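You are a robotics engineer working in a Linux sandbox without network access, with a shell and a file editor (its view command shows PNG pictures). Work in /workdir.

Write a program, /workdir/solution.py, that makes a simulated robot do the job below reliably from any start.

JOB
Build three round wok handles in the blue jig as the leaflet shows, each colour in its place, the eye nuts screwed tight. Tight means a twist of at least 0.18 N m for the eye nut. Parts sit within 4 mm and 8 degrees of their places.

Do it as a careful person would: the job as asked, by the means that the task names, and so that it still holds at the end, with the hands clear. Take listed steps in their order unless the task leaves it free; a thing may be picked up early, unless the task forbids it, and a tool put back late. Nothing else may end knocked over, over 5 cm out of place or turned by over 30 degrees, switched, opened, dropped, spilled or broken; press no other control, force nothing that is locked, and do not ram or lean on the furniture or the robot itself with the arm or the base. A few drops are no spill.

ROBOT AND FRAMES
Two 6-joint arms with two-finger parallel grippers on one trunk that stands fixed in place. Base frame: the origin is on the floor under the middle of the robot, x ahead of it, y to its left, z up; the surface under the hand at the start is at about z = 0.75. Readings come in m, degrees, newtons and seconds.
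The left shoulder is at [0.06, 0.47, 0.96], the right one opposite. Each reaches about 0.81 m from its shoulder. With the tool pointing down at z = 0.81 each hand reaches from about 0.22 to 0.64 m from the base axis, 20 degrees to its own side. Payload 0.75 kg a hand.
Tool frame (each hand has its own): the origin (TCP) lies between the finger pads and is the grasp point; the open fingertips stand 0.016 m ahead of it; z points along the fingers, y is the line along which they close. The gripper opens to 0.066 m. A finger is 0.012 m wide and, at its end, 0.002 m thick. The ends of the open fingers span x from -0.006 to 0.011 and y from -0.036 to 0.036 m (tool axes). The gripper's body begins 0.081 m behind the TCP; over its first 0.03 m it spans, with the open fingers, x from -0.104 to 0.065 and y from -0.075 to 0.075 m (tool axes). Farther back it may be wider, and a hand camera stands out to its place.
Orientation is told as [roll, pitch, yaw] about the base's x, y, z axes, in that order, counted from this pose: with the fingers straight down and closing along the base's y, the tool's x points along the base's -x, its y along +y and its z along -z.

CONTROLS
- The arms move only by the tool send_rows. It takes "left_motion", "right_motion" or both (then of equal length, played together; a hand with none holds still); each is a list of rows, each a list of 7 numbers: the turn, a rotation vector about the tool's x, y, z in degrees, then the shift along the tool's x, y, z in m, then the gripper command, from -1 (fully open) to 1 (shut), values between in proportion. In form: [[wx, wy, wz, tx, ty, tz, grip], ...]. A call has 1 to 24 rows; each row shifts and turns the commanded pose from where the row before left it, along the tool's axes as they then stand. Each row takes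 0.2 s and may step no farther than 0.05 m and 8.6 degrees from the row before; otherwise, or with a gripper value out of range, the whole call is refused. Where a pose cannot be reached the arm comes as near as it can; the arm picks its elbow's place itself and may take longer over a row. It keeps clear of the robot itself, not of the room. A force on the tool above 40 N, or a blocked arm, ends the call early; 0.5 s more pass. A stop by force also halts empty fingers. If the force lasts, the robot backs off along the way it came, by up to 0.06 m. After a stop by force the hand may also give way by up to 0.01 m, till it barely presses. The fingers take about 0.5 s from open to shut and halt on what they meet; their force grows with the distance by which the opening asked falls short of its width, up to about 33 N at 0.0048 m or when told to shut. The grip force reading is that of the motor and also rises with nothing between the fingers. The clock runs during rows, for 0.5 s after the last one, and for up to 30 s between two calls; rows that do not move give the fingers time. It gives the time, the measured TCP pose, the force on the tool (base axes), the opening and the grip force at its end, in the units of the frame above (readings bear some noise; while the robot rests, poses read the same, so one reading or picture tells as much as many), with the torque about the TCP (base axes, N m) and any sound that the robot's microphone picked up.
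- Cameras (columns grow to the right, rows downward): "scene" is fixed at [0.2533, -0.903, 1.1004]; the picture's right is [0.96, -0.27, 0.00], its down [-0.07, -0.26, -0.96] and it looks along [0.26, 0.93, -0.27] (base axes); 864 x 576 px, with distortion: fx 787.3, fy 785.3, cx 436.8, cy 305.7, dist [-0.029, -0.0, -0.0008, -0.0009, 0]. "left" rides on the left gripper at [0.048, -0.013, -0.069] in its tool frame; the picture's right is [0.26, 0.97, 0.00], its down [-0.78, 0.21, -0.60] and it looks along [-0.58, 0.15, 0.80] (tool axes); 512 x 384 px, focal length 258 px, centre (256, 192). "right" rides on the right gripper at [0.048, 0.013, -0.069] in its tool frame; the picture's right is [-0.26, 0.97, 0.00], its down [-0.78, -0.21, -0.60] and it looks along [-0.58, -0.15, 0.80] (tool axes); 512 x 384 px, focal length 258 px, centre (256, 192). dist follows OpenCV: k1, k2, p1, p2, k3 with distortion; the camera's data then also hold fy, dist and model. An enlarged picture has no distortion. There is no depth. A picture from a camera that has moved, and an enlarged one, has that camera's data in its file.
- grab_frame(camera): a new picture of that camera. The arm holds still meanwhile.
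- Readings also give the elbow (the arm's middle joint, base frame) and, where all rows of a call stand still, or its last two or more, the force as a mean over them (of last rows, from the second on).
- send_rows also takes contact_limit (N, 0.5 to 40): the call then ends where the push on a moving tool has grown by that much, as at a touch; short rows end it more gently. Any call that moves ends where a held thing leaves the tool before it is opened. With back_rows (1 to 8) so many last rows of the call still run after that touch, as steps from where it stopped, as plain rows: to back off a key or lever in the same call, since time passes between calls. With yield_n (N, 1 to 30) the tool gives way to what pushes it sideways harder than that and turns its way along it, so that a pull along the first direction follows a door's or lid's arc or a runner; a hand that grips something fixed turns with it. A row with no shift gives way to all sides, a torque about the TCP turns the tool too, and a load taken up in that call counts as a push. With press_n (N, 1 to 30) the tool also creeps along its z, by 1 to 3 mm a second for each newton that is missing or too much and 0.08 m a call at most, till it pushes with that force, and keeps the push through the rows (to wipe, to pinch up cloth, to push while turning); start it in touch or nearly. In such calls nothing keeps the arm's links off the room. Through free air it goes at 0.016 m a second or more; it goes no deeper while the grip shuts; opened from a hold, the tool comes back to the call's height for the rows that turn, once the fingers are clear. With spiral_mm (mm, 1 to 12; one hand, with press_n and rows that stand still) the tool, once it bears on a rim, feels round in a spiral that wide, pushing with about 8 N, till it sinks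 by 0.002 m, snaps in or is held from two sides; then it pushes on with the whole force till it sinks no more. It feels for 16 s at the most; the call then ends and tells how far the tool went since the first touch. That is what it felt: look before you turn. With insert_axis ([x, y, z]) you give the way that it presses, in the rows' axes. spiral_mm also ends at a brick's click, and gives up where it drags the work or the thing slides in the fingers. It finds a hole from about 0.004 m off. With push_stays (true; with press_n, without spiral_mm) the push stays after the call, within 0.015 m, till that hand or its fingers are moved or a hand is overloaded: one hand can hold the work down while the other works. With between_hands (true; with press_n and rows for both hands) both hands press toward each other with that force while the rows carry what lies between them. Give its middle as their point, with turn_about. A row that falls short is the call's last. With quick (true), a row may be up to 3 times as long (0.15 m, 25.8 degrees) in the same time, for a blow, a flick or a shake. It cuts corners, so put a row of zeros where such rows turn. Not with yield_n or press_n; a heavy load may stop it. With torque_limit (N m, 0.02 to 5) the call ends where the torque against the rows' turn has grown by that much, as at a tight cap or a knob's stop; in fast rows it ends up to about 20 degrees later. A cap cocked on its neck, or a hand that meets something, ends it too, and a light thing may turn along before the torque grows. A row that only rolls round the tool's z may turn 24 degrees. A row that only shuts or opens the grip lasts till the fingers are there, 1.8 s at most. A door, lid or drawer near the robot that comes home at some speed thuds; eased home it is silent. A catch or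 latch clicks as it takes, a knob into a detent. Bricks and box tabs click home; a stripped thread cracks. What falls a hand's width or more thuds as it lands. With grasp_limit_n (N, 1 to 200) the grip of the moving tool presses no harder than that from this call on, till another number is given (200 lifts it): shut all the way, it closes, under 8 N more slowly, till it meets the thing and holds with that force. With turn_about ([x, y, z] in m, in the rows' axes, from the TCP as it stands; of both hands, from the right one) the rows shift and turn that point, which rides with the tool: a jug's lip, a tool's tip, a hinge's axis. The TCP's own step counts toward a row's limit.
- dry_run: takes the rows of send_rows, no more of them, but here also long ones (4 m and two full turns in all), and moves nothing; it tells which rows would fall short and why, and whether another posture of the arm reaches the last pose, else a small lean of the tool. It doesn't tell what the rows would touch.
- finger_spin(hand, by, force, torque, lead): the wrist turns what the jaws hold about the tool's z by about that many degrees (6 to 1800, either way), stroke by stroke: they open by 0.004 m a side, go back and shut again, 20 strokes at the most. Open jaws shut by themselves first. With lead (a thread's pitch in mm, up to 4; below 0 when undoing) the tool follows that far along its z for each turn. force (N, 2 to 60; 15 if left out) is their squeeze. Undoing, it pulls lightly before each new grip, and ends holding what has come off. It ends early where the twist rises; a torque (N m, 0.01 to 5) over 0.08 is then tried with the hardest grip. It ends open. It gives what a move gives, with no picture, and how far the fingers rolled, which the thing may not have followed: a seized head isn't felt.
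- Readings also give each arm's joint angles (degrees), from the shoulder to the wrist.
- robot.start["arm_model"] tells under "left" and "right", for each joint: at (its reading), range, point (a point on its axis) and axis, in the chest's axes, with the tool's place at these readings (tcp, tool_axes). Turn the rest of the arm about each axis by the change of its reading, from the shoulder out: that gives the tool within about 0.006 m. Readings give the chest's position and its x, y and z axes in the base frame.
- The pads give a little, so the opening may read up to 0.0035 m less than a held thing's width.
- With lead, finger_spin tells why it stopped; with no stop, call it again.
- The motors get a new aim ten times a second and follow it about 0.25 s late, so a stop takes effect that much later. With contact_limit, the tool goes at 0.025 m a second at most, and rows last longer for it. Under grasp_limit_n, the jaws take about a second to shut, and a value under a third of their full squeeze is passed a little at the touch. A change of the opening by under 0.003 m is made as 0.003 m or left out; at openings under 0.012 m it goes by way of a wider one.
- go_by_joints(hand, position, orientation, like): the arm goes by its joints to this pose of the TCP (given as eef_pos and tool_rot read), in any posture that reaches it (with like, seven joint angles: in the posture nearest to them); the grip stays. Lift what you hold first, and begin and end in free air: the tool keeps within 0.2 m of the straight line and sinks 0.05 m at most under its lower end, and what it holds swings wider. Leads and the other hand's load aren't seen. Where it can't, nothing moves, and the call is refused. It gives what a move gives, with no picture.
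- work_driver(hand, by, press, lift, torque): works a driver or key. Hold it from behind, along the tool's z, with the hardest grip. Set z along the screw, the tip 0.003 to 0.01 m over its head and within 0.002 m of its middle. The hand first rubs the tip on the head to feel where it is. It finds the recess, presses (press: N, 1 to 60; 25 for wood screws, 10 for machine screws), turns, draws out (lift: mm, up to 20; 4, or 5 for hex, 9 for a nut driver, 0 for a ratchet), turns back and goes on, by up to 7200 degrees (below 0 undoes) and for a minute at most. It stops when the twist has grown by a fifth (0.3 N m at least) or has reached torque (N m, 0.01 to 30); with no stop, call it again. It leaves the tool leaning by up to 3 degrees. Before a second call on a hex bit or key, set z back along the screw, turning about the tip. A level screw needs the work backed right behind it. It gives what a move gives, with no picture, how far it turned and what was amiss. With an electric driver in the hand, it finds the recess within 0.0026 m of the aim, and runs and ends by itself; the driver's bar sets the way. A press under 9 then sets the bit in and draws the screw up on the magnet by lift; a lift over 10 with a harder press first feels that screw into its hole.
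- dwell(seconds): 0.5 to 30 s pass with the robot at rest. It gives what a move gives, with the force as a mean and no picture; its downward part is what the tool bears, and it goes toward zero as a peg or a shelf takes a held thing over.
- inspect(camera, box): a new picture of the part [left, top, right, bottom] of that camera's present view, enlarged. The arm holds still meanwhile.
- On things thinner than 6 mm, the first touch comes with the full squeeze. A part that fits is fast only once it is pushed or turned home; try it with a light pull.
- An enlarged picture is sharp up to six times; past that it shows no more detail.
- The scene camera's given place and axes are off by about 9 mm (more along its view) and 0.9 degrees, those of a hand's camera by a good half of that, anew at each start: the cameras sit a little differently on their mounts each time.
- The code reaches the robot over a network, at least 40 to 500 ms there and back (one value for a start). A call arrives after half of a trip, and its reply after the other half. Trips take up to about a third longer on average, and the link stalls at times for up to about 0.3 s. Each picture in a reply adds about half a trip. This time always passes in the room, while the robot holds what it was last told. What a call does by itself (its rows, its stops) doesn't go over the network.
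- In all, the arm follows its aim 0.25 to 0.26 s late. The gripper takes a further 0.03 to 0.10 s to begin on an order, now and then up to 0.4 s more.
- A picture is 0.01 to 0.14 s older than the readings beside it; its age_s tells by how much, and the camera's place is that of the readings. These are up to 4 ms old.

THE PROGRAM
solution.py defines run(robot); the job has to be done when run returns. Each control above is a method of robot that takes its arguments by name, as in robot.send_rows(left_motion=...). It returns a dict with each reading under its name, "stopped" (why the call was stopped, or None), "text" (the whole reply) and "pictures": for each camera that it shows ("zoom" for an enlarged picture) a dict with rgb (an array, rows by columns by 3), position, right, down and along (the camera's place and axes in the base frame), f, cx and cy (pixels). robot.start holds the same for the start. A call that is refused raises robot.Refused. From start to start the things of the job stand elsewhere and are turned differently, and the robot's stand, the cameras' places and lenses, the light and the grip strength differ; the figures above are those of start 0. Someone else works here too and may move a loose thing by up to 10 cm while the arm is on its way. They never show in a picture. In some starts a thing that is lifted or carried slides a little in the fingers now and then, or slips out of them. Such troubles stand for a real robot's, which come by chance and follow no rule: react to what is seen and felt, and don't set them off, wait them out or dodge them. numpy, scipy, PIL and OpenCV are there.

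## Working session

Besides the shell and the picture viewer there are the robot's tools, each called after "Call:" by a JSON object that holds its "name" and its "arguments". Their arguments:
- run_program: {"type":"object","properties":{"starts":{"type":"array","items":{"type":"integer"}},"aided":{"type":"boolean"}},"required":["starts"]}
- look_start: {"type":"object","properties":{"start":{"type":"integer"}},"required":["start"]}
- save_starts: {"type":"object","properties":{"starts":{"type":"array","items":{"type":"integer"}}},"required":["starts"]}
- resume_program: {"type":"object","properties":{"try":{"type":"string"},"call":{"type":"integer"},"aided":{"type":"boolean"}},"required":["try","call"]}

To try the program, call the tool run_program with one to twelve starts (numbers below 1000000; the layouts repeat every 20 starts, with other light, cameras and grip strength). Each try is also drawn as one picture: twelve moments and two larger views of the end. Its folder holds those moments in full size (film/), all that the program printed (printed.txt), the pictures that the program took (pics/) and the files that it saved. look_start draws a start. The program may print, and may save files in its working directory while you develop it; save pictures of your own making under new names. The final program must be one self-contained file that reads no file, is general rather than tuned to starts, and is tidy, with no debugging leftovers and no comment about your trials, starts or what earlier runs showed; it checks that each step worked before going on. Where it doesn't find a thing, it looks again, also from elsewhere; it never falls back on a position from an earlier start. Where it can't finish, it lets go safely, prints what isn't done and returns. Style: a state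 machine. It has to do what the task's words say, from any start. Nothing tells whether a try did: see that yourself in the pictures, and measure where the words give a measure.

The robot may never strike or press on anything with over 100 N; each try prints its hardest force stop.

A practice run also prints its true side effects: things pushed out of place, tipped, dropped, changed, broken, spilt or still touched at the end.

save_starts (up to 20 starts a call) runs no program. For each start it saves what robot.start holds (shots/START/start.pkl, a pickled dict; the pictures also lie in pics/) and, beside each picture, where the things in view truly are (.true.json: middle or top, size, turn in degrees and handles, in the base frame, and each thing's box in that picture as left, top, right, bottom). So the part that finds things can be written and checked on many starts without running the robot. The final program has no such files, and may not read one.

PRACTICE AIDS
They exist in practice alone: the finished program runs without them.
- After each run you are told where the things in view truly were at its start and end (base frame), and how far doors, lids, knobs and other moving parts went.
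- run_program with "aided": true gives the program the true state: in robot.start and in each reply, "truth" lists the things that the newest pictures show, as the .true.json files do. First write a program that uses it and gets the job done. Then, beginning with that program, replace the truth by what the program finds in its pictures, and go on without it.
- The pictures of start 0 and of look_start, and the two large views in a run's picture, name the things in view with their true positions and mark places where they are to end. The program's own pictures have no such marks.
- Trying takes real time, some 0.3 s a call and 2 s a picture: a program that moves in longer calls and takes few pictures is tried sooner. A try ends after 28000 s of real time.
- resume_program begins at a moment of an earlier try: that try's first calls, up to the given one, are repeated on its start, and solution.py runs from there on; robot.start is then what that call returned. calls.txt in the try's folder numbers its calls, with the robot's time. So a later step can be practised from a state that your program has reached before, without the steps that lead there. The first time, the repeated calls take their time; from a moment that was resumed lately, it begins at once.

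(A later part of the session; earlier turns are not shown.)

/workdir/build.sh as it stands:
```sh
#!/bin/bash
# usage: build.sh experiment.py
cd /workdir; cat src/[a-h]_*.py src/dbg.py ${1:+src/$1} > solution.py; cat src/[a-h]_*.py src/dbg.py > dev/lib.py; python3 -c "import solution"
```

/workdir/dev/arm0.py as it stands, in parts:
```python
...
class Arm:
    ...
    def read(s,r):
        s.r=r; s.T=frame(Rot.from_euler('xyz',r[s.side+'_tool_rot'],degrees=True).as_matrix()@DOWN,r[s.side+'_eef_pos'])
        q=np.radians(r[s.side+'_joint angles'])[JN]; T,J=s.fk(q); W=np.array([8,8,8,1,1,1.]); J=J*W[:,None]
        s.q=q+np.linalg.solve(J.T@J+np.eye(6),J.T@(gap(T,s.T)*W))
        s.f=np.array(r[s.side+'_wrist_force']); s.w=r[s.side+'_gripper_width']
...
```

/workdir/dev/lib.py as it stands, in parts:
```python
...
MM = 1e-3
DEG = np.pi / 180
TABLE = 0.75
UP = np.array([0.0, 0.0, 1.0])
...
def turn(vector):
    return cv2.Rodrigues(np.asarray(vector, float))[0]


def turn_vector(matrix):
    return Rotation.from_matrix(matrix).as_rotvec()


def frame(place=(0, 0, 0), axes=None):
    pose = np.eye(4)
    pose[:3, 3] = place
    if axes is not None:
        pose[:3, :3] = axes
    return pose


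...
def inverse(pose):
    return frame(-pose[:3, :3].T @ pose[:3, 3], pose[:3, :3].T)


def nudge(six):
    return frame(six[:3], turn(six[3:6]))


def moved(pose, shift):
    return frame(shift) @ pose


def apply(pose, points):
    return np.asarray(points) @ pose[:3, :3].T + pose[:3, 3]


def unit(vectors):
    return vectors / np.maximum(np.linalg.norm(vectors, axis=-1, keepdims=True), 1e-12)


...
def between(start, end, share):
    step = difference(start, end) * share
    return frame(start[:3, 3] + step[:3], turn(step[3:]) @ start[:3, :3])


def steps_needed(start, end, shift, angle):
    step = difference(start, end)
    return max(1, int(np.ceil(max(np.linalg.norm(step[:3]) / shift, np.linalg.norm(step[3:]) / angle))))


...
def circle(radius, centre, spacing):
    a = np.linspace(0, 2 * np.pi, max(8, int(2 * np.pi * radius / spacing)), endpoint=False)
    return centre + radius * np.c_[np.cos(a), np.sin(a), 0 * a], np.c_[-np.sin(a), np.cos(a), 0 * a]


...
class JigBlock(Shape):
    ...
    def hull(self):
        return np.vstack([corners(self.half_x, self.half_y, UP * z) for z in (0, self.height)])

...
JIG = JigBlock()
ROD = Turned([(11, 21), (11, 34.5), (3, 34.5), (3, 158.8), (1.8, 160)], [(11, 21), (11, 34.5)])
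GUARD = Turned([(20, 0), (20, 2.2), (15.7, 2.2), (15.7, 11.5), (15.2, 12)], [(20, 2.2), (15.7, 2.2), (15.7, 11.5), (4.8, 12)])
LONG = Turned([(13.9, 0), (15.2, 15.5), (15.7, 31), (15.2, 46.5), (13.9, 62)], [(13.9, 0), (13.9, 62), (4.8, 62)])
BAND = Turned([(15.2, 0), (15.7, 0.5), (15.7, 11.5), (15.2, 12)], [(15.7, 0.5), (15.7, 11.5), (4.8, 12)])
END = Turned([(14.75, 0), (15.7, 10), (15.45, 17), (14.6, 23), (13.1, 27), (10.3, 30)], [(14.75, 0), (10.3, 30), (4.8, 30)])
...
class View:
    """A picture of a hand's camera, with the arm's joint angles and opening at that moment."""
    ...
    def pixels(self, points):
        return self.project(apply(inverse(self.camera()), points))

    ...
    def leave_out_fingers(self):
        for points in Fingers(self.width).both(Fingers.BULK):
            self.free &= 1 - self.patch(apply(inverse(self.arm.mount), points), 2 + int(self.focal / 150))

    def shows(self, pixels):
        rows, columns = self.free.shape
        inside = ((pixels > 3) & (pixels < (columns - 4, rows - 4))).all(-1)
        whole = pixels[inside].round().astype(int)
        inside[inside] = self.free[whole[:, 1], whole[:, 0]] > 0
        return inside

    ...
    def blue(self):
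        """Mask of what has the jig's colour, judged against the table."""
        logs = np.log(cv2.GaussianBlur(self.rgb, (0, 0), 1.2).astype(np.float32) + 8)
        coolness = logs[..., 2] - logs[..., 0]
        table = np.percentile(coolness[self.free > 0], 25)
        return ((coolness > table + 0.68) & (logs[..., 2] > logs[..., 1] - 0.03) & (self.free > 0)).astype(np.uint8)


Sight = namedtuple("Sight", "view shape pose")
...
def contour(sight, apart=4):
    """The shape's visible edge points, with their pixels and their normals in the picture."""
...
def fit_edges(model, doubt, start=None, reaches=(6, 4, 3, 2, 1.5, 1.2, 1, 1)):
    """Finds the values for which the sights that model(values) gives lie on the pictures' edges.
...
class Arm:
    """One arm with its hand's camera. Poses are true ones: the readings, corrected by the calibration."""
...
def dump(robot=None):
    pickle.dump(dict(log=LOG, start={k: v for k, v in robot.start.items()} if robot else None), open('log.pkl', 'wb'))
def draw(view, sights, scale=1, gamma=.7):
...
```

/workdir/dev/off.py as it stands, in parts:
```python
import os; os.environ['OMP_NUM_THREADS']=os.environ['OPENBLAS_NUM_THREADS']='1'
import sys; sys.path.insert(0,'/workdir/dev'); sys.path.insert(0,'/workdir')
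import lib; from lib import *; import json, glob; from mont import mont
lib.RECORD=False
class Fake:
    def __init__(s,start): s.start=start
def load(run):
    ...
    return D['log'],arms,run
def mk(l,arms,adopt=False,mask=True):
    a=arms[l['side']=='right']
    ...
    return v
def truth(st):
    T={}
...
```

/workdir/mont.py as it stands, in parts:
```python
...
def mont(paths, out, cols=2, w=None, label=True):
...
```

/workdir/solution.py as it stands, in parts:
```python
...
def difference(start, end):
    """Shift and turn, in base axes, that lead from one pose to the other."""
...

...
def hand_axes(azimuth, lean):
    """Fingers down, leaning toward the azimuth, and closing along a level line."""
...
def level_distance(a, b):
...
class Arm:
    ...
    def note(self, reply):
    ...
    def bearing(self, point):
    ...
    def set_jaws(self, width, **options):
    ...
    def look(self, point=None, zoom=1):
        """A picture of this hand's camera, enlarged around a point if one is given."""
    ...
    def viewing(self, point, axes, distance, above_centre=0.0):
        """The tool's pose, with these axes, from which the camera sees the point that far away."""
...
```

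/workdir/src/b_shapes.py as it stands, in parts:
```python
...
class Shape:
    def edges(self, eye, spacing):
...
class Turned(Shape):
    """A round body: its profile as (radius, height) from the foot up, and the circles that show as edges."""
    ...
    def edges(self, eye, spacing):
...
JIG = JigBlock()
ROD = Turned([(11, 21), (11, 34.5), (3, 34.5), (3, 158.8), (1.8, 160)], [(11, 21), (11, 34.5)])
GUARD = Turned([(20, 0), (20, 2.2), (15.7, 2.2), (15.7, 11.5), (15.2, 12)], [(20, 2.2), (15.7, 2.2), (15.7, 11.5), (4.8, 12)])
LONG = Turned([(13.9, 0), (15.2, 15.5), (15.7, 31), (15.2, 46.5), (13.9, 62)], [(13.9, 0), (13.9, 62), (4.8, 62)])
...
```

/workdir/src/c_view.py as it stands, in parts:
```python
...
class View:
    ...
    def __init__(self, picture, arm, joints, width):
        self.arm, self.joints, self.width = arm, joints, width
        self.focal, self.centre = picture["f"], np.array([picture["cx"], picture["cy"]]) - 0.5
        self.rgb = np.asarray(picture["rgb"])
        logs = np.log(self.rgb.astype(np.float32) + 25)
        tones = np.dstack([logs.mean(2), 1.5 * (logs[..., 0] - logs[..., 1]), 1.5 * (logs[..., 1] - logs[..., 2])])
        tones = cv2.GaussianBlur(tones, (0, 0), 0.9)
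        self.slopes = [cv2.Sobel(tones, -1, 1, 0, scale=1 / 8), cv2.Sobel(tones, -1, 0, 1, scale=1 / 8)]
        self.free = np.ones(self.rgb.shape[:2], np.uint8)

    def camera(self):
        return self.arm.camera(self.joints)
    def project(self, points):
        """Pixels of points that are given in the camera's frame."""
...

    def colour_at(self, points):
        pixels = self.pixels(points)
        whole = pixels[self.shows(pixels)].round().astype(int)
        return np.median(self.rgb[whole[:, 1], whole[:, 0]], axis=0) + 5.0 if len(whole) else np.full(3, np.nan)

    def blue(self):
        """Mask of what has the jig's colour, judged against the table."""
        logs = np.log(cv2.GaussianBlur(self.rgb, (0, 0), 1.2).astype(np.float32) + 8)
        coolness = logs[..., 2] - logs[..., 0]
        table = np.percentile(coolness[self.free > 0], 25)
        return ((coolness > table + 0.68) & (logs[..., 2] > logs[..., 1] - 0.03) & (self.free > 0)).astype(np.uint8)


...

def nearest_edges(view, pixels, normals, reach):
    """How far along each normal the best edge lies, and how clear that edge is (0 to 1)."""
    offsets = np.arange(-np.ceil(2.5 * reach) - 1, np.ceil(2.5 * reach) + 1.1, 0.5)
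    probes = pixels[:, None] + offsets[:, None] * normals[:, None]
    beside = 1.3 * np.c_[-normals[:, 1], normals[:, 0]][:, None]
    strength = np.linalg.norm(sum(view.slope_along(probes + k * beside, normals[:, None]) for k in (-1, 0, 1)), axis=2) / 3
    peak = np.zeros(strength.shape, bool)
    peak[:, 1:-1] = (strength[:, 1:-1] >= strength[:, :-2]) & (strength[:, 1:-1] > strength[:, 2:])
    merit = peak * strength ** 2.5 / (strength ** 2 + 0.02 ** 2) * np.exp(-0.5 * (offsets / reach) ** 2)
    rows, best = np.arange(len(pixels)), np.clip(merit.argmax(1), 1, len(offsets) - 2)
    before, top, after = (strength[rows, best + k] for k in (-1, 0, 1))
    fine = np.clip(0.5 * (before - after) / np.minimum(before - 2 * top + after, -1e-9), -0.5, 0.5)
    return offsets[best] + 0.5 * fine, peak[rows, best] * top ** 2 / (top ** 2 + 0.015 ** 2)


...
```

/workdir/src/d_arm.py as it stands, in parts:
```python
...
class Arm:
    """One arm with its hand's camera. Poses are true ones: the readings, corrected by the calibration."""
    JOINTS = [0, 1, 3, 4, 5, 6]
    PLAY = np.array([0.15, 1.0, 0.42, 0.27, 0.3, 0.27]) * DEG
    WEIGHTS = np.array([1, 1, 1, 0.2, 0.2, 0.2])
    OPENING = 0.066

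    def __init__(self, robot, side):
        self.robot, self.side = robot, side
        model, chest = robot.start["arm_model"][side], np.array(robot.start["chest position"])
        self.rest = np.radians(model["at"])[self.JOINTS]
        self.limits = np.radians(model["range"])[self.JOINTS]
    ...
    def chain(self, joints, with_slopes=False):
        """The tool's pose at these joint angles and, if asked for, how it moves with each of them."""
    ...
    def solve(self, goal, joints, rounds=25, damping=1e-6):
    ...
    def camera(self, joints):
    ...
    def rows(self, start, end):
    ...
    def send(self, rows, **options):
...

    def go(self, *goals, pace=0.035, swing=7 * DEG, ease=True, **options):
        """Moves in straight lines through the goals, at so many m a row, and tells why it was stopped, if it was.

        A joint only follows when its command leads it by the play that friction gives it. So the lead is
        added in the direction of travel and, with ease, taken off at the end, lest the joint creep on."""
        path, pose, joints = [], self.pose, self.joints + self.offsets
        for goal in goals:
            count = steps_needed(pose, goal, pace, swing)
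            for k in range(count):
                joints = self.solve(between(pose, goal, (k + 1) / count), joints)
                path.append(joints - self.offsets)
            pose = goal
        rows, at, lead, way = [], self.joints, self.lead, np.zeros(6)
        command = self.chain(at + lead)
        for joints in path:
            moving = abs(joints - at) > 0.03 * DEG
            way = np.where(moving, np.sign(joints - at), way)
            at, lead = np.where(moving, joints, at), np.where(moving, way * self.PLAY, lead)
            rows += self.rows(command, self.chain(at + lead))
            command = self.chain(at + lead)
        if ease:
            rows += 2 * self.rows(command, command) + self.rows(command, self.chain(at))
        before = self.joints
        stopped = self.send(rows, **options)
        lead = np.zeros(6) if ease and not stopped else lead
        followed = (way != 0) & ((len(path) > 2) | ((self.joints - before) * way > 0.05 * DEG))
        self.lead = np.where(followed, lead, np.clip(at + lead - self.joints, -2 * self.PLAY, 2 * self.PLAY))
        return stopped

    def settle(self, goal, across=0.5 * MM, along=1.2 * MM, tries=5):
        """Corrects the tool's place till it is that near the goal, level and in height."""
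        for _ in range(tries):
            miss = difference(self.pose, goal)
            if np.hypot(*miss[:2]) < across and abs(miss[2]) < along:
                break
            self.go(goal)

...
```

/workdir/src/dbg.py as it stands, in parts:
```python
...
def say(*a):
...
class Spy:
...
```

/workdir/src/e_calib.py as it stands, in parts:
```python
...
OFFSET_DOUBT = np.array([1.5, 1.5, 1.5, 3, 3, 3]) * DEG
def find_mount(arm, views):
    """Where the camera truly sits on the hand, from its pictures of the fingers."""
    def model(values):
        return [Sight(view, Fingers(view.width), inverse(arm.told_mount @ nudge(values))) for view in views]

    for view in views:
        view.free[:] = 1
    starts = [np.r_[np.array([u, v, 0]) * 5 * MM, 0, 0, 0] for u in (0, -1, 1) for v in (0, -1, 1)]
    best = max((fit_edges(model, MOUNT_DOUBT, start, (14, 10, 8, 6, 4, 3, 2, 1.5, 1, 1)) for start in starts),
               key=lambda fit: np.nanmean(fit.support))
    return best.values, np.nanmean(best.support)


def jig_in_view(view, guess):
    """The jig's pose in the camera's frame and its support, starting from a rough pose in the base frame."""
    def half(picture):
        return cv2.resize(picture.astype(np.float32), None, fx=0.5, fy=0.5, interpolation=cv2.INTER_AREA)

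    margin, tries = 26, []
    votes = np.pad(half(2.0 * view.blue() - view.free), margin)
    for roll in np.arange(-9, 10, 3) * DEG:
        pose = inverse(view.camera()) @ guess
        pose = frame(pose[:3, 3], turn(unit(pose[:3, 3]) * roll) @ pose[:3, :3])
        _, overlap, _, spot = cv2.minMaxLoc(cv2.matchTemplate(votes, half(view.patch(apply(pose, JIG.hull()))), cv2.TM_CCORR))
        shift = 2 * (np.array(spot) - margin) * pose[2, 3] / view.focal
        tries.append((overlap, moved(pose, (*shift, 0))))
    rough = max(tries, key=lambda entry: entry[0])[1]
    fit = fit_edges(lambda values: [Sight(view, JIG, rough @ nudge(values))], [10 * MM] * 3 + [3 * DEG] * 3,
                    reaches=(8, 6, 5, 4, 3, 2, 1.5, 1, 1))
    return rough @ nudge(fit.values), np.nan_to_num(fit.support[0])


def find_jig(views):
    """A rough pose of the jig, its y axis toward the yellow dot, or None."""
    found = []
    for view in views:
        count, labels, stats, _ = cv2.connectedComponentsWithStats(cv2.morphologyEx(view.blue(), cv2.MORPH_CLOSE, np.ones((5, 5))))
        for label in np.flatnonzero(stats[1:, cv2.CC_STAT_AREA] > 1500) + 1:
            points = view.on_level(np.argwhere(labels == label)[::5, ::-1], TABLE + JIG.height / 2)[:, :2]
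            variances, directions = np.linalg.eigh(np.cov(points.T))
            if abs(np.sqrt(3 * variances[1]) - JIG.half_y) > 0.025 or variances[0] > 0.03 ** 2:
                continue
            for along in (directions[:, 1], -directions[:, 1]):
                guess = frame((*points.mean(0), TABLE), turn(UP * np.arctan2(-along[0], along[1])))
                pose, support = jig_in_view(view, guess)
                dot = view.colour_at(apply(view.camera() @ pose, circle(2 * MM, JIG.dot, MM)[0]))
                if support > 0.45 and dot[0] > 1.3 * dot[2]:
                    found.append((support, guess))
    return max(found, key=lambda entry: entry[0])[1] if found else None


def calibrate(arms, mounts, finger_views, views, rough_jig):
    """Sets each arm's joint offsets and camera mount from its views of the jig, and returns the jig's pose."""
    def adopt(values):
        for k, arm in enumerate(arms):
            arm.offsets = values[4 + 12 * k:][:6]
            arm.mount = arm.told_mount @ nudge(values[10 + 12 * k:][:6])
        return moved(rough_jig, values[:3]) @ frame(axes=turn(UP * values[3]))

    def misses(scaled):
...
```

```bash
cd /workdir; python3 - <<'E'
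import re
s=open('src/d_arm.py').read()
a=s.index('    def go(self'); b=s.index('    def settle(')
s=s[:a]+'''    def follow(self, path, **options):
        """Plays a list of joint angles, and tells why it was stopped, if it was.

        Friction lets a joint follow only when its command leads it. So a lead is added in the
        direction of travel, and taken off at the end lest the joint creep on."""
        at, lead, commands = self.joints, self.lead, [self.joints + self.lead]
        for joints in path:
            moving = abs(joints - at) > 0.08 * self.LEAD
            at, lead = np.where(moving, joints, at), np.where(moving, np.sign(joints - at) * self.LEAD, lead)
            commands.append(at + lead)
        poses = [self.chain(joints) for joints in commands + [at + lead, at]]
        stopped = self.send([row for a, b in zip(poses, poses[1:]) for row in self.rows(a, b)], **options)
        self.lead = lead if stopped else np.zeros(6)
        return stopped

    def go(self, *goals, pace=0.04, **options):
        """Moves in straight lines through the goals, easing in and out, by at most so many m a row."""
        path, pose, joints = [], self.pose, self.joints + self.offsets
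        for goal in goals:
            count = steps_needed(pose, goal, pace / 1.5, 5 * DEG) + 2
            for share in np.arange(1, count + 1) / count:
                joints = self.solve(between(pose, goal, share ** 2 * (3 - 2 * share)), joints)
                path.append(joints - self.offsets)
            pose = goal
        return self.follow(path, **options)

    def dipped(self, depth):
        """The joint angles with the tool that much lower by a turn of the shoulder alone."""
        slopes = self.chain(self.joints + self.offsets, True)[1]
        return self.joints - np.eye(6)[1] * depth / slopes[2, 1]

    def dip(self, depth, **options):
        """Lowers the tool by the shoulder alone: the other joints stay stuck, so it does not wander."""
        count = int(abs(depth) / (1.5 * MM)) + 2
        return self.follow([self.dipped(depth * (k + 1) / count) for k in range(count)], **options)

'''+s[b:]
s=s.replace('PLAY = np.array([0.15, 1.0, 0.42, 0.27, 0.3, 0.27]) * DEG','LEAD = np.array([0.06, 0.95, 0.18, 0.08, 0.08, 0.08]) * DEG')
open('src/d_arm.py','w').write(s)

s=open('src/e_calib.py').read()
a=s.index('def calibrate(')
s=s[:a]+'''def calibrate(arms, views, rough_jig):
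    """Sets each arm's joint offsets from its views of the jig, and returns the jig's pose."""
    def adopt(values):
        for k, arm in enumerate(arms):
            arm.offsets = values[4 + 6 * k:][:6]
        return moved(rough_jig, values[:3]) @ frame(axes=turn(UP * values[3]))

    def misses(scaled):
        jig = adopt(scaled * doubt)
        gaps = [view.pixels(apply(jig, points)) - pixels for view, points, pixels in sighted]
        return np.r_[np.vstack(gaps).ravel() / 2, scaled]

    doubt = np.r_[0.03, 0.03, 0.3 * MM, 5 * DEG, np.tile(OFFSET_DOUBT, len(arms))]
    values = np.zeros(len(doubt))
    for _ in range(2):
        jig, sighted = adopt(values), []
        for view in views:
            if view.shows(view.pixels(apply(jig, JIG.hull()))).sum() >= 4:
                pose, support = jig_in_view(view, jig)
                if support > 0.45:
                    sighted.append((view, *contour(Sight(view, JIG, pose), 20)[:2]))
        if min(sum(entry[0].arm is arm for entry in sighted) for arm in arms) < 3:
            return None
        values = least_squares(misses, values / doubt, loss="soft_l1", max_nfev=20).x * doubt
    return adopt(values)


'''
s=s.replace('''    return best.values, np.nanmean(best.support)''','''    return arm.told_mount @ nudge(best.values) if np.nanmean(best.support) > 0.6 else None''')
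open('src/e_calib.py','w').write(s)
E
./build.sh; cat > dev/t8.py <<'E'
from off import *
log,arms,run=load(sys.argv[1]); pics=[l for l in log if l['kind']=='pic']; views=[]
for a in arms:
    ls=[l for l in pics if l['side']==a.side]; a.mount=find_mount(a,[mk(l,arms) for l in ls[:4]]); views+=[mk(l,arms) for l in ls[4:]]
t=time.time(); jig=calibrate(arms,views,find_jig(views)); print(jig[:3,3]*1e3,turn_vector(jig[:3,:3])/DEG,time.time()-t)
for a in arms: print(a.offsets/DEG)
st=int(run.split('start')[1])
pickle.dump(dict(jig=jig,cal=[(a.offsets,a.mount) for a in arms]),open(f'/workdir/dev/state{st}.pkl','wb'))
SH={'band':BAND,'guard':GUARD,'long':LONG,'end':END,'rod':ROD}
for t in truth(st):
  for k in SH:
    if k in t['name']:
      T=frame((*t['centre'][:2],t['foot_top_z'][0])); vs=[v for v in views if (v.arm.side=='left')==(T[1,3]>-.03)]
      f=fit_edges(lambda x:[Sight(v,SH[k],inverse(v.camera())@moved(T,x)) for v in vs],[.01]*3); print(t['name'],T[:2,3],f.values*1e3,np.nanmean(f.support).round(2))
E
cd dev; python3 t8.py 007_start3;  python3 t8.py 007_start1
```

```text
[487.71 -21.09 750.01] [0.   0.   2.17] 2.518112897872925
[-2.32 -3.52  4.81  6.83 -0.73  0.16]
[ 1.01 -0.08 -0.05  0.72  0.32  0.39]
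socket rod [0.62 0.28] [0.64 0.92 2.71] 0.36
flame guard [0.54 0.29] [-3.44 -1.01 -2.53] 0.26
beech long grip [ 0.62 -0.27] [ 6.17  5.69 -8.63] 0.47
red grip band [0.34 0.03] [-4.59 -1.69 -0.45] 0.27
green grip end [ 0.63 -0.34] [ 1.94  9.72 -1.35] 0.4
socket rod [0.62 0.23] [ 0.48  1.84 -5.43] 0.35
flame guard [0.53 0.22] [-3.34 -3.22 -0.79] 0.24
green long grip [ 0.55 -0.41] [-3.79 11.38  2.73] 0.43
white grip band [0.33 0.27] [-4.15 -2.02 -1.87] 0.28
black grip end [ 0.56 -0.33] [-1.59 10.19  2.4 ] 0.45
socket rod [0.62 0.17] [-5.33 -0.3   2.15] 0.24
flame guard [0.42 0.09] [-2.   -0.37  1.38] 0.23
black long grip [ 0.59 -0.15] [-5.97 11.43  0.53] 0.58
yellow grip band [0.46 0.19] [ 1.34 -0.88 -0.29] 0.29
beech grip end [ 0.41 -0.25] [-2.17  0.92 -3.01] 0.65
[494.87 -29.86 750.14] [0.   0.   0.25] 2.7926955223083496
[ 0.09 -0.01  0.11 -1.06  1.25 -2.95]
[ 1.53  0.36 -0.54 -3.39  0.63 -1.74]
socket rod [0.62 0.28] [-3.5   1.84  1.01] 0.58
flame guard [0.52 0.33] [-2.52  1.75  0.92] 0.62
beech long grip [ 0.65 -0.3 ] [-1.72  0.1   0.9 ] 0.59
red grip band [0.37 0.03] [-3.57  0.18  0.2 ] 0.74
green grip end [ 0.6  -0.22] [-3.45  0.59  3.93] 0.46
socket rod [0.62 0.23] [-3.64  1.37  1.12] 0.59
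flame guard [0.54 0.22] [-2.39  1.01 -0.1 ] 0.56
green long grip [ 0.51 -0.41] [-1.59 -0.11 -0.02] 0.42
white grip band [0.34 0.31] [-2.58  0.15 -1.89] 0.72
black grip end [ 0.49 -0.31] [-2.31 -0.58  1.23] 0.49
socket rod [0.62 0.17] [-2.69  1.35 -0.69] 0.59
flame guard [0.58 0.04] [-3.52  0.26  1.37] 0.62
black long grip [ 0.62 -0.15] [-2.24 -0.09  0.16] 0.66
yellow grip band [0.39 0.19] [-2.69  0.12  0.27] 0.64
beech grip end [ 0.54 -0.21] [-2.63 -0.39  0.86] 0.54
```

```bash
cd /workdir; cat > dev/t9.py <<'E'
from off import *
log,arms,run=load(sys.argv[1]); pics=[l for l in log if l['kind']=='pic']; views=[]
for a in arms:
    ls=[l for l in pics if l['side']==a.side]; a.mount=find_mount(a,[mk(l,arms) for l in ls[:4]]); views+=[mk(l,arms) for l in ls[4:]]
jig=find_jig(views); ims=[]
for v in views:
    if v.shows(v.pixels(apply(jig, JIG.hull()))).sum() >= 4:
        p,s=jig_in_view(v,jig); print(v.n,round(s,2),(v.camera()@p)[:3,3]*1e3); im=draw(v,[Sight(v,JIG,p)]); im[v.blue()>0,2]=0; ims.append(im)
mont(ims,'/workdir/v/a.png',5,400)
E
cd dev; python3 t9.py 007_start3
```

```text
15 0.84 [512.7  -14.91 749.24]
17 0.32 [518.65 -78.58 794.74]
19 0.54 [504.42 -12.12 759.32]
21 0.22 [533.39  74.55 697.73]
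44 0.67 [508.9   -8.35 749.67]
46 0.88 [510.42 -35.71 764.27]
48 0.34 [480.97  17.41 711.23]
50 0.24 [488.61 -43.86 771.76]
37 0.44 [491.71  56.11 759.12]
39 0.93 [498.95 -32.54 749.19]
41 0.93 [500.32 -30.26 749.79]
53 0.96 [500.18 -31.26 749.58]
55 0.96 [498.78 -31.83 747.35]
57 0.96 [499.53 -31.83 747.98]
59 0.94 [500.17 -31.55 749.54]
61 0.23 [500.24  50.76 726.43]
63 0.96 [500.19 -29.68 751.27]
65 0.95 [498.92 -29.69 748.97]
```

View /workdir/v/a.png

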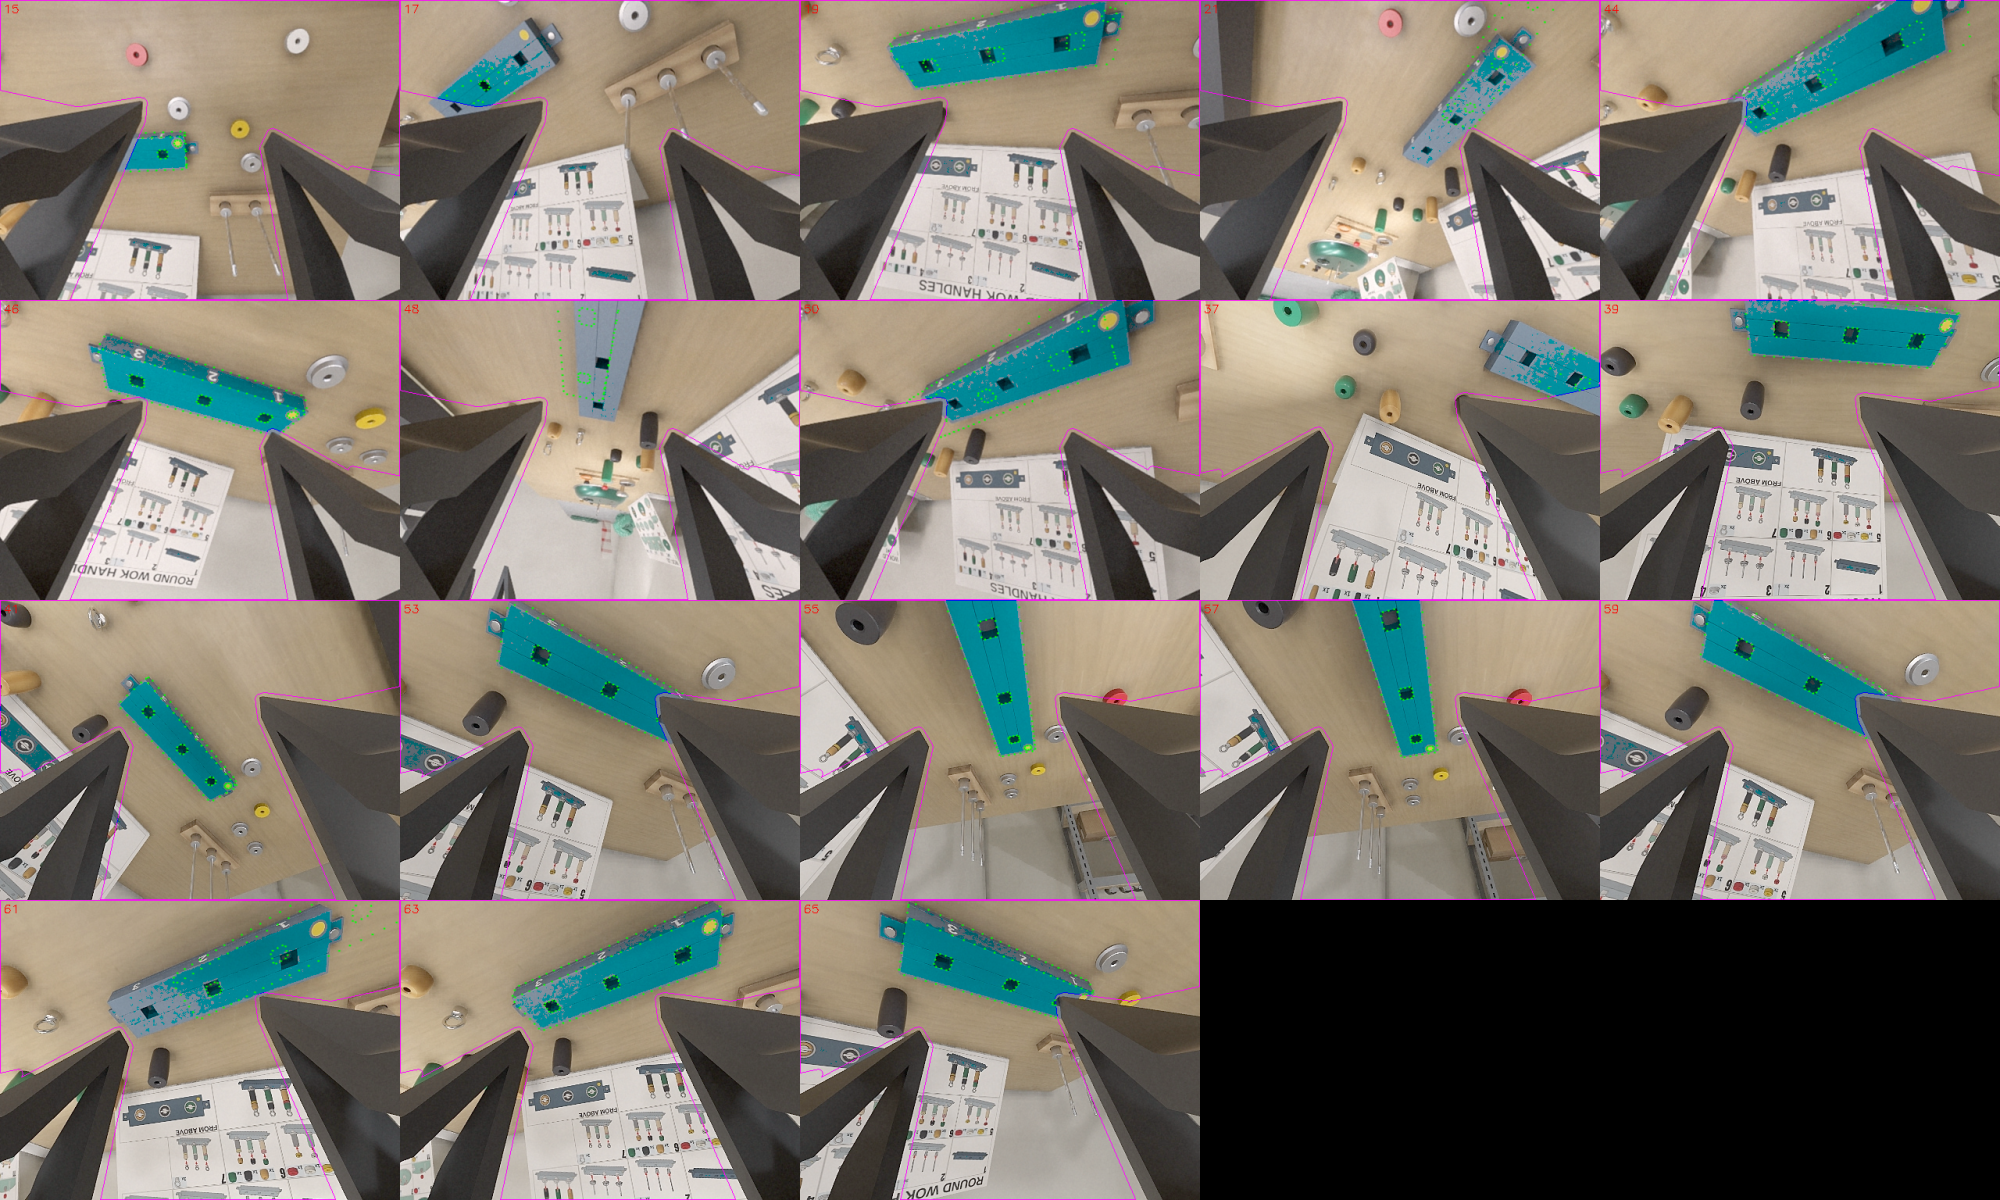

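```bash
cd /workdir; cat > dev/t10.py <<'E'
from off import *
for st in range(20):
    s=pickle.load(open(f'/workdir/shots/{st}/start.pkl','rb')); out=[]
    for side in ('left','right'):
        a=Arm(Fake(s),side); v=View(s['pictures'][side],a,a.joints,a.width); v.leave_out_fingers()
        L=np.log(cv2.GaussianBlur(v.rgb,(0,0),1.2).astype(np.float32)+8); c=(L[...,2]-L[...,0])[v.free>0]; b=L.mean(2)[v.free>0]
        out.append('tab %.2f white %.2f top %.2f |'%(np.percentile(c,25),np.median(c[b>np.percentile(b,98)]),np.percentile(c,99.5)))
    print(st,*out)
E
cd dev; python3 t10.py
```

```text
0 tab -0.53 white -0.10 top 0.21 | tab -0.48 white -0.09 top 0.24 |
1 tab -0.51 white -0.10 top 0.23 | tab -0.42 white -0.05 top 0.30 |
2 tab -0.54 white -0.12 top 0.20 | tab -0.44 white -0.09 top 0.38 |
3 tab -0.45 white -0.07 top 0.28 | tab -0.40 white -0.07 top 0.28 |
4 tab -0.49 white -0.11 top 0.26 | tab -0.37 white -0.04 top 0.36 |
5 tab -0.45 white -0.04 top 0.24 | tab -0.42 white -0.04 top 0.29 |
6 tab -0.40 white 0.00 top 0.35 | tab -0.42 white -0.07 top 0.32 |
7 tab -0.44 white -0.04 top 0.29 | tab -0.35 white -0.03 top 0.36 |
8 tab -0.46 white -0.11 top -0.07 | tab -0.48 white -0.08 top 0.25 |
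9 tab -0.51 white -0.09 top 0.25 | tab -0.46 white -0.06 top 0.29 |
10 tab -0.36 white 0.02 top 0.35 | tab -0.40 white -0.05 top 0.27 |
11 tab -0.35 white 0.03 top 0.38 | tab -0.37 white -0.04 top 0.35 |
12 tab -0.43 white -0.03 top 0.20 | tab -0.49 white -0.13 top 0.19 |
13 tab -0.50 white -0.07 top 0.27 | tab -0.48 white -0.10 top 0.26 |
14 tab -0.48 white -0.07 top 0.24 | tab -0.40 white -0.03 top 0.28 |
15 tab -0.48 white -0.05 top 0.26 | tab -0.54 white -0.14 top 0.17 |
16 tab -0.47 white -0.05 top 0.26 | tab -0.45 white -0.07 top 0.27 |
17 tab -0.49 white -0.07 top 0.23 | tab -0.46 white -0.11 top 0.20 |
18 tab -0.60 white -0.16 top 0.15 | tab -0.54 white -0.14 top 0.17 |
19 tab -0.42 white -0.02 top 0.32 | tab -0.48 white -0.12 top 0.24 |
```

```bash
cd /workdir; python3 - <<'E'
s=open('src/c_view.py').read()
s=s.replace('''        table = np.percentile(coolness[self.free > 0], 25)
        return ((coolness > table + 0.68) & (logs[..., 2] > logs[..., 1] - 0.03) & (self.free > 0)).astype(np.uint8)''','''        return (coolness > np.percentile(coolness[self.free > 0], 20) + 0.53).astype(np.uint8) * self.free''')
open('src/c_view.py','w').write(s)
s=open('src/e_calib.py').read()
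a=s.index('def jig_in_view('); b=s.index('def find_jig(')
s=s[:a]+'''def jig_in_view(view, guess):
    """The jig's pose in the camera's frame and its support, starting from a rough pose in the base frame."""
    margin, tries = 52, []
    votes = cv2.resize(np.float32(2.0 * view.blue() - view.free), None, fx=0.5, fy=0.5, interpolation=cv2.INTER_AREA)
    for roll in np.arange(-9, 10, 3) * DEG:
        pose = inverse(view.camera()) @ guess
        pose = frame(pose[:3, 3], turn(unit(pose[:3, 3]) * roll) @ pose[:3, :3])
        hull = cv2.convexHull(((view.project(apply(pose, JIG.hull())) + margin) / 2).round().astype(np.int32))
        canvas = cv2.fillConvexPoly(np.zeros(np.add(votes.shape, margin), np.float32), hull, 1.0)
        _, overlap, _, spot = cv2.minMaxLoc(cv2.matchTemplate(canvas, votes, cv2.TM_CCORR))
        shift = (margin - 2 * np.array(spot)) * pose[2, 3] / view.focal
        tries.append((overlap, moved(pose, (*shift, 0))))
    rough, best = max(tries, key=lambda entry: entry[0])[1], (None, 0)
    for slide in np.array([0, -10, 10, -20, 20]) * MM:
        fit = fit_edges(lambda values: [Sight(view, JIG, rough @ nudge(values))], [10 * MM] * 3 + [3 * DEG] * 3,
                        np.eye(6)[1] * slide, (8, 6, 5, 4, 3, 2, 1.5, 1, 1))
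        if fit.support[0] > best[1]:
            best = rough @ nudge(fit.values), fit.support[0]
        if best[1] > 0.8:
            break
    return best


'''+s[b:]
s=s.replace('''                dot = view.colour_at(apply(view.camera() @ pose, circle(2 * MM, JIG.dot, MM)[0]))
                if support > 0.45 and dot[0] > 1.3 * dot[2]:
                    found.append((support, guess))''','''                if support > 0.6:
                    pose = view.camera() @ pose
                    red, _, blue = view.colour_at(apply(pose, circle(2 * MM, JIG.dot, MM)[0]))
                    if red > 1.3 * blue:
                        found.append((support, frame((*pose[:2, 3], TABLE), turn(UP * np.arctan2(-pose[0, 1], pose[1, 1])))))''')
s=s.replace("if support > 0.45:\n                    sighted","if support > 0.65:\n                    sighted")
open('src/e_calib.py','w').write(s)
E
./build.sh; cd dev; python3 t9.py 007_start1; python3 t9.py 007_start3;  python3 t8.py 007_start3;  python3 t8.py 007_start1 | head -3
```

```text
15 0.81 [507.7  -34.04 753.7 ]
17 0.84 [511.92 -41.51 758.33]
19 0.9 [495.08 -41.38 753.2 ]
21 0.89 [499.06 -37.6  752.34]
44 0.9 [498.58 -39.27 753.39]
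46 0.89 [494.87 -39.49 750.15]
48 0.9 [498.9  -38.8  752.81]
50 0.88 [501.5  -39.62 754.84]
52 0.85 [499.66 -37.65 755.81]
37 0.74 [504.26 -15.64 761.44]
39 0.87 [492.35 -21.05 754.82]
41 0.83 [492.52 -26.56 750.96]
55 0.91 [492.04 -25.56 751.31]
57 0.88 [496.79 -24.57 759.76]
59 0.87 [495.2  -24.33 758.26]
61 0.9 [492.48 -26.83 751.31]
63 0.84 [488.11 -26.3  743.34]
65 0.87 [497.32 -32.53 750.54]
15 0.81 [511.41 -14.95 751.48]
17 0.72 [510.67 -14.04 737.66]
19 0.91 [510.96 -24.68 749.81]
21 0.89 [517.88 -19.52 750.73]
44 0.92 [508.92 -24.76 748.42]
46 0.88 [510.31 -35.68 764.35]
48 0.88 [502.96 -19.88 732.18]
50 0.92 [503.71 -29.23 747.66]
37 0.98 [493.83 -33.81 746.02]
39 0.93 [498.94 -32.56 749.32]
41 0.93 [500.13 -30.41 750.37]
55 0.97 [499.04 -32.17 747.79]
57 0.97 [499.8  -32.11 748.43]
61 0.96 [500.   -30.04 750.96]
63 0.96 [500.21 -29.67 751.23]
65 0.96 [498.79 -29.76 749.17]
[499.75 -31.69 750.01] [ 0.    0.   -0.01] 3.0391125679016113
[-1.72 -0.18 -0.22  4.9   0.46 -1.05]
[-0.44 -0.06 -0.03  0.7   0.17  1.  ]
socket rod [0.62 0.28] [ 0.92 -1.67  1.67] 0.65
flame guard [0.54 0.29] [ 0.71 -2.05  1.  ] 0.66
beech long grip [ 0.62 -0.27] [-0.43 -1.86  1.85] 0.72
red grip band [0.34 0.03] [ 1.68 -2.58  0.63] 0.84
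green grip end [ 0.63 -0.34] [ 0.26 -2.41  1.08] 0.59
socket rod [0.62 0.23] [ 0.63 -1.59  1.61] 0.69
flame guard [0.53 0.22] [ 0.78 -2.07  1.75] 0.74
green long grip [ 0.55 -0.41] [-1.45 -2.33  1.58] 0.66
white grip band [0.33 0.27] [ 0.56 -2.02  2.19] 0.66
black grip end [ 0.56 -0.33] [-0.3  -2.03  2.38] 0.6
socket rod [0.62 0.17] [ 0.56 -1.67  1.44] 0.69
flame guard [0.42 0.09] [ 1.81 -2.24  0.35] 0.72
black long grip [ 0.59 -0.15] [ 1.1  -2.5   0.88] 0.69
yellow grip band [0.46 0.19] [ 1.82 -1.79  0.43] 0.68
beech grip end [ 0.41 -0.25] [ 0.59 -1.79  0.64] 0.72
[493.47 -29.81 750.08] [0.  0.  0.2] 3.1460418701171875
[ 0.14 -0.07  0.17 -0.97  1.36 -2.91]
[ 1.6   0.37 -0.56 -3.32  0.79 -1.62]
```

```bash
cd /workdir; python3 - <<'E'
s=open('src/c_view.py').read()
s=s.replace('''    def colour_at(self''','''    def edge_maps(self):
        """For each of eight directions, how clearly an edge across it lies near each pixel (0 to 255)."""
        if self.maps is None:
            self.maps = []
            for cosine, sine, _ in map(heading, np.arange(8) * np.pi / 8):
                across = np.linalg.norm(self.slopes[0] * cosine + self.slopes[1] * sine, axis=2)
                along = np.linalg.norm(self.slopes[1] * cosine - self.slopes[0] * sine, axis=2)
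                clear = np.maximum(across - along, 0)
                clear = cv2.dilate(np.uint8(255 * clear / (clear + 0.02)), np.ones((3, 3)))
                self.maps.append(cv2.GaussianBlur(clear, (0, 0), 1))
            self.maps = np.array(self.maps)
        return self.maps

    def colour_at(self''')
s=s.replace('''        self.free = np.ones(self.rgb.shape[:2], np.uint8)
''','''        self.free = np.ones(self.rgb.shape[:2], np.uint8)
        self.maps = None
''')
s=s.replace('''def nearest_edges(''','''def direction_bins(normals):
    return (np.arctan2(normals[..., 1], normals[..., 0]) * 8 / np.pi).round().astype(int) % 8


def best_shift(sight, reach):
    """The shift across the line of sight, of up to reach m, that lays the shape best on the picture's edges."""
    view, _, pose = sight
    points, pixels, normals = contour(sight)
    if len(points) < 4:
        return np.zeros(3)
    metres = np.median(apply(pose, points)[:, 2]) / view.focal
    span = int(reach / metres) + 1
    maps = np.pad(np.where(view.free, view.edge_maps(), np.uint8(40)), ((0, 0), (span, span), (span, span)), constant_values=40)
    votes = np.zeros((2 * span + 1, 2 * span + 1), np.float32)
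    for (u, v), direction in zip(pixels.round().astype(int), direction_bins(normals)):
        votes += maps[direction, v:v + 2 * span + 1, u:u + 2 * span + 1]
    offsets = np.arange(-span, span + 1) ** 2 / span ** 2
    return np.r_[np.subtract(cv2.minMaxLoc(votes * (1 - 0.12 * (offsets + offsets[:, None])))[3], span) * metres, 0]


def nearest_edges(''')
s+='''def sighting(view, shape, guess, reach, tilt=0.3 * DEG, spin=1e-5, depth=2 * MM):
    """The pose of a shape that one picture shows within reach of the guess, and its support."""
    to_camera = inverse(view.camera())
    pose = moved(to_camera @ guess, best_shift(Sight(view, shape, to_camera @ guess), reach))
    fit = fit_edges(lambda values: [Sight(view, shape, moved(pose, values[:3]) @ frame(axes=turn(values[3:])))],
                    [2 * MM, 2 * MM, depth, tilt, tilt, spin], reaches=(5, 4, 3, 2, 1.5, 1.2, 1))
    pose = moved(pose, fit.values[:3]) @ frame(axes=turn(fit.values[3:]))
    return view.camera() @ pose, np.nan_to_num(fit.support[0])


def merged(views, point, vectors):
    """One vector from what each view makes of it; a view has little say along its own line of sight."""
    sights = [unit(point - view.camera()[:3, 3]) for view in views]
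    weights = [np.eye(3) - 0.97 * np.outer(sight, sight) for sight in sights]
    return np.linalg.solve(sum(weights), sum(weight @ vector for weight, vector in zip(weights, vectors)))


'''
open('src/c_view.py','w').write(s)
s=open('src/b_shapes.py').read()
s=s.replace('''[(11, 21), (11, 34.5)])
''','''[(11, 21), (11, 34.5), (3, 158.8)])
TIP = Turned([(3, -45), (3, -1.2), (1.8, 0)], [(3, -1.2), (1.8, 0)])
''')
open('src/b_shapes.py','w').write(s)
E
cat > src/xl.py <<'E'
import json, glob
def truth(st):
    T = {}
    for f in glob.glob(f'/workdir/shots/{st%20}/pics/*.true.json'):
        for t in json.load(open(f))['things']: T[t['name'], tuple(t['centre'])] = t
    return list(T.values())
def setup(robot, st):
    if 'arm_model' not in robot.start:
        now = robot.start; robot.start = pickle.load(open(f'/workdir/shots/{st}/start.pkl', 'rb'))
        arms = [Arm(robot, s) for s in ('left', 'right')]
        for a in arms: a.note(now)
    else: arms = [Arm(robot, s) for s in ('left', 'right')]
    S = pickle.load(open(f'/workdir/dev/state{st}.pkl', 'rb'))
    for a, (o, m) in zip(arms, S['cal']): a.offsets, a.mount = o, m
    return arms, S['jig']
def park(arm):
    s = np.sign(arm.shoulder[1])
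    arm.go(frame((0.36, s * 0.27, 1.04), hand_axes(-s * 30 * DEG, 0)))
def show(name, view, items):
    cv2.imwrite('%03d_%s.jpg' % (view.n, name), draw(view, [Sight(view, s, inverse(view.camera()) @ T) for s, T in items]))
def tr(robot, name, near):
    ts = [t for t in robot.last_truth if name in t['name']] if isinstance(robot.last_truth, list) else robot.last_truth
    ts = sorted(ts, key=lambda t: level_distance(t['centre'], near))
    return [(t['centre'], t['yaw'], t['tilt'], t['foot_top_z']) for t in ts[:1]]
def grasp_pose(foot, az, lean, tip_z, d):
    R = hand_axes(az, lean)
    return frame(np.asarray(foot) + UP * (tip_z + d * np.cos(lean)) - R @ (3.4 * MM, 0, 15.7 * MM - d), R)
def settle(a, G, **kw):
    out = []
    for k in range(7):
        e = difference(a.pose, G) * 1e3; out.append('%.1f/%.1f' % (np.hypot(*e[:2]), e[2]))
        if np.hypot(*e[:2]) < kw.get('across', .7) and abs(e[2]) < kw.get('along', 1.2): break
        a.go(G)
    say('settle', *out)
def pick(a, shape, pose, az, lean, tip_z, d, opening, lift=.05, back=.05):
    G = grasp_pose(pose[:3, 3], az, lean, tip_z, d)
    H = G @ frame((0, 0, -back)); a.set_jaws(.066)
    U = H.copy(); U[2, 3] = max(H[2, 3], .97); C = a.pose.copy(); C[2, 3] = max(C[2, 3], .97)
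    a.go(C, U, H)
    c = apply(pose, (0, 0, tip_z)); v = a.look(c, 1 if shape is ROD else 2); P, s = sighting(v, shape, pose, .008); show('pick', v, [(shape, P)])
    say('look', (P[:3, 3] - pose[:3, 3]) * 1e3, s)
    G = grasp_pose(P[:3, 3], az, lean, tip_z, d); a.set_jaws(opening)
    a.go(G @ frame((0, 0, -.012)), pace=.02); settle(a, G @ frame((0, 0, -.008)), across=1.2, along=3); settle(a, G, across=1.5, along=1)
    v = a.look(); show('at', v, [(shape, P)])
    a.set_jaws(0); a.set_jaws(0); say('width', a.width, a.reply[a.side + '_grasp_force'], 'pose err', difference(a.pose, G)[:3] * 1e3)
    inhand = inverse(a.pose) @ P; inhand[1, 3] = 0
    a.go(moved(a.pose, UP * lift), pace=.02)
    v = a.look(); Q, s = sighting(v, shape, a.pose @ inhand, .004, 3 * DEG); show('held', v, [(shape, Q)]); E = inverse(inhand) @ inverse(a.pose) @ Q
    say('in hand', E[:3, 3] * 1e3, turn_vector(E[:3, :3]) / DEG, s, a.width)
    return inhand
def watch(w, point, lean=25, dist=.27, above=-3):
    G = w.viewing(point, hand_axes(w.bearing(point), lean * DEG), dist, above * DEG); w.set_jaws(.066)
    U = G.copy(); U[2, 3] = max(U[2, 3], .97); w.go(U, G); say('watch', G[:3, 3], w.joints / DEG)
E
cat > src/x3.py <<'E'
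def run(robot):
    robot = Spy(robot)
    try: run2(robot)
    finally: dump(robot)
def run2(robot):
    (L, R), jig = setup(robot, 3); T = truth(3)
    for a in (L, R): park(a)
    mouth = apply(jig, JIG.mouth(1)); watch(R, mouth + UP * .01, 15, .3)
    az = -40 * DEG
    inhand = pick(L, ROD, frame((.623, .164, .755)), az, 26 * DEG, .09, .008, .024, lift=.035)
    def put(foot): return frame(foot) @ inverse(inhand)
    L.go(put((.56, .12, .80)), put(mouth + UP * .03), pace=.025); settle(L, put(mouth + UP * .02))
    for k in range(2):
        vs = [L.look(mouth + UP * .02, 3), R.look(mouth + UP * .025, 4), R.look(mouth + UP * .08, 1.5)]
        for v in vs: show('hover', v, [(ROD, L.pose @ inhand), (JIG, jig)])
        say('truth', tr(robot, 'rod', mouth))
        if k == 0: settle(L, put(mouth + UP * .006))
    for k in range(6):
        L.dip(.004); R.look(mouth + UP * .02, 4); say('dip', (L.pose @ inhand)[:3, 3] * 1e3 - mouth * 1e3, L.reply['left_wrist_force'], tr(robot, 'rod', mouth))
E
sed -i 's#cat src/\[a-h\]_\*.py src/dbg.py ${1:+src/$1} > solution.py#cat src/[a-h]_*.py src/dbg.py ${1:+src/xl.py src/$1} > solution.py#' build.sh; ./build.sh x3.py
```

```text
(no output)
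```

Call:
{"name": "run_program", "arguments": {"starts": [3], "aided": true}}

```text
start 3: the program ran to its end; ended at 89 s after 49 calls; force stops 0; side effects: rg rod2 is still touched; picture: runs/009_start3/film.png
truly, at the start (base frame, m): socket rod middle [0.623, 0.285, 0.834], turned -90.0 degrees; flame guard middle [0.539, 0.294, 0.756], turned -74.0 degrees; beech long grip middle [0.625, -0.273, 0.781], turned -105.0 degrees; red grip band middle [0.337, 0.033, 0.756], turned -119.0 degrees; green grip end middle [0.628, -0.345, 0.765], turned -87.0 degrees; socket rod middle [0.623, 0.225, 0.834], turned -90.0 degrees; flame guard middle [0.534, 0.218, 0.756], turned -93.0 degrees; green long grip middle [0.546, -0.412, 0.781], turned -87.0 degrees; white grip band middle [0.332, 0.273, 0.756], turned -89.0 degrees; black grip end middle [0.557, -0.332, 0.765], turned -85.0 degrees; socket rod middle [0.623, 0.165, 0.834], turned -90.0 degrees; flame guard middle [0.424, 0.089, 0.756], turned -79.0 degrees; black long grip middle [0.593, -0.154, 0.781], turned -112.0 degrees; yellow grip band middle [0.463, 0.193, 0.756], turned -85.0 degrees; beech grip end middle [0.405, -0.252, 0.765], turned -112.0 degrees; eye nut middle [0.326, -0.196, 0.77], turned -68.0 degrees
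truly, at the end (base frame, m): socket rod middle [0.623, 0.285, 0.834], turned -90.0 degrees; flame guard middle [0.539, 0.294, 0.756], turned -74.0 degrees; beech long grip middle [0.625, -0.273, 0.781], turned -105.0 degrees; red grip band middle [0.337, 0.033, 0.756], turned -119.0 degrees; green grip end middle [0.628, -0.345, 0.765], turned -87.0 degrees; socket rod middle [0.623, 0.225, 0.834], turned -90.0 degrees; flame guard middle [0.534, 0.218, 0.756], turned -93.0 degrees; green long grip middle [0.546, -0.412, 0.781], turned -87.0 degrees; white grip band middle [0.332, 0.273, 0.756], turned -89.0 degrees; black grip end middle [0.557, -0.332, 0.765], turned -85.0 degrees; socket rod middle [0.496, -0.027, 0.845], turned -90.0 degrees; flame guard middle [0.424, 0.089, 0.756], turned -79.0 degrees; black long grip middle [0.593, -0.154, 0.781], turned -112.0 degrees; yellow grip band middle [0.463, 0.193, 0.756], turned -85.0 degrees; beech grip end middle [0.405, -0.252, 0.765], turned -112.0 degrees; eye nut middle [0.326, -0.196, 0.77], turned -68.0 degrees
```

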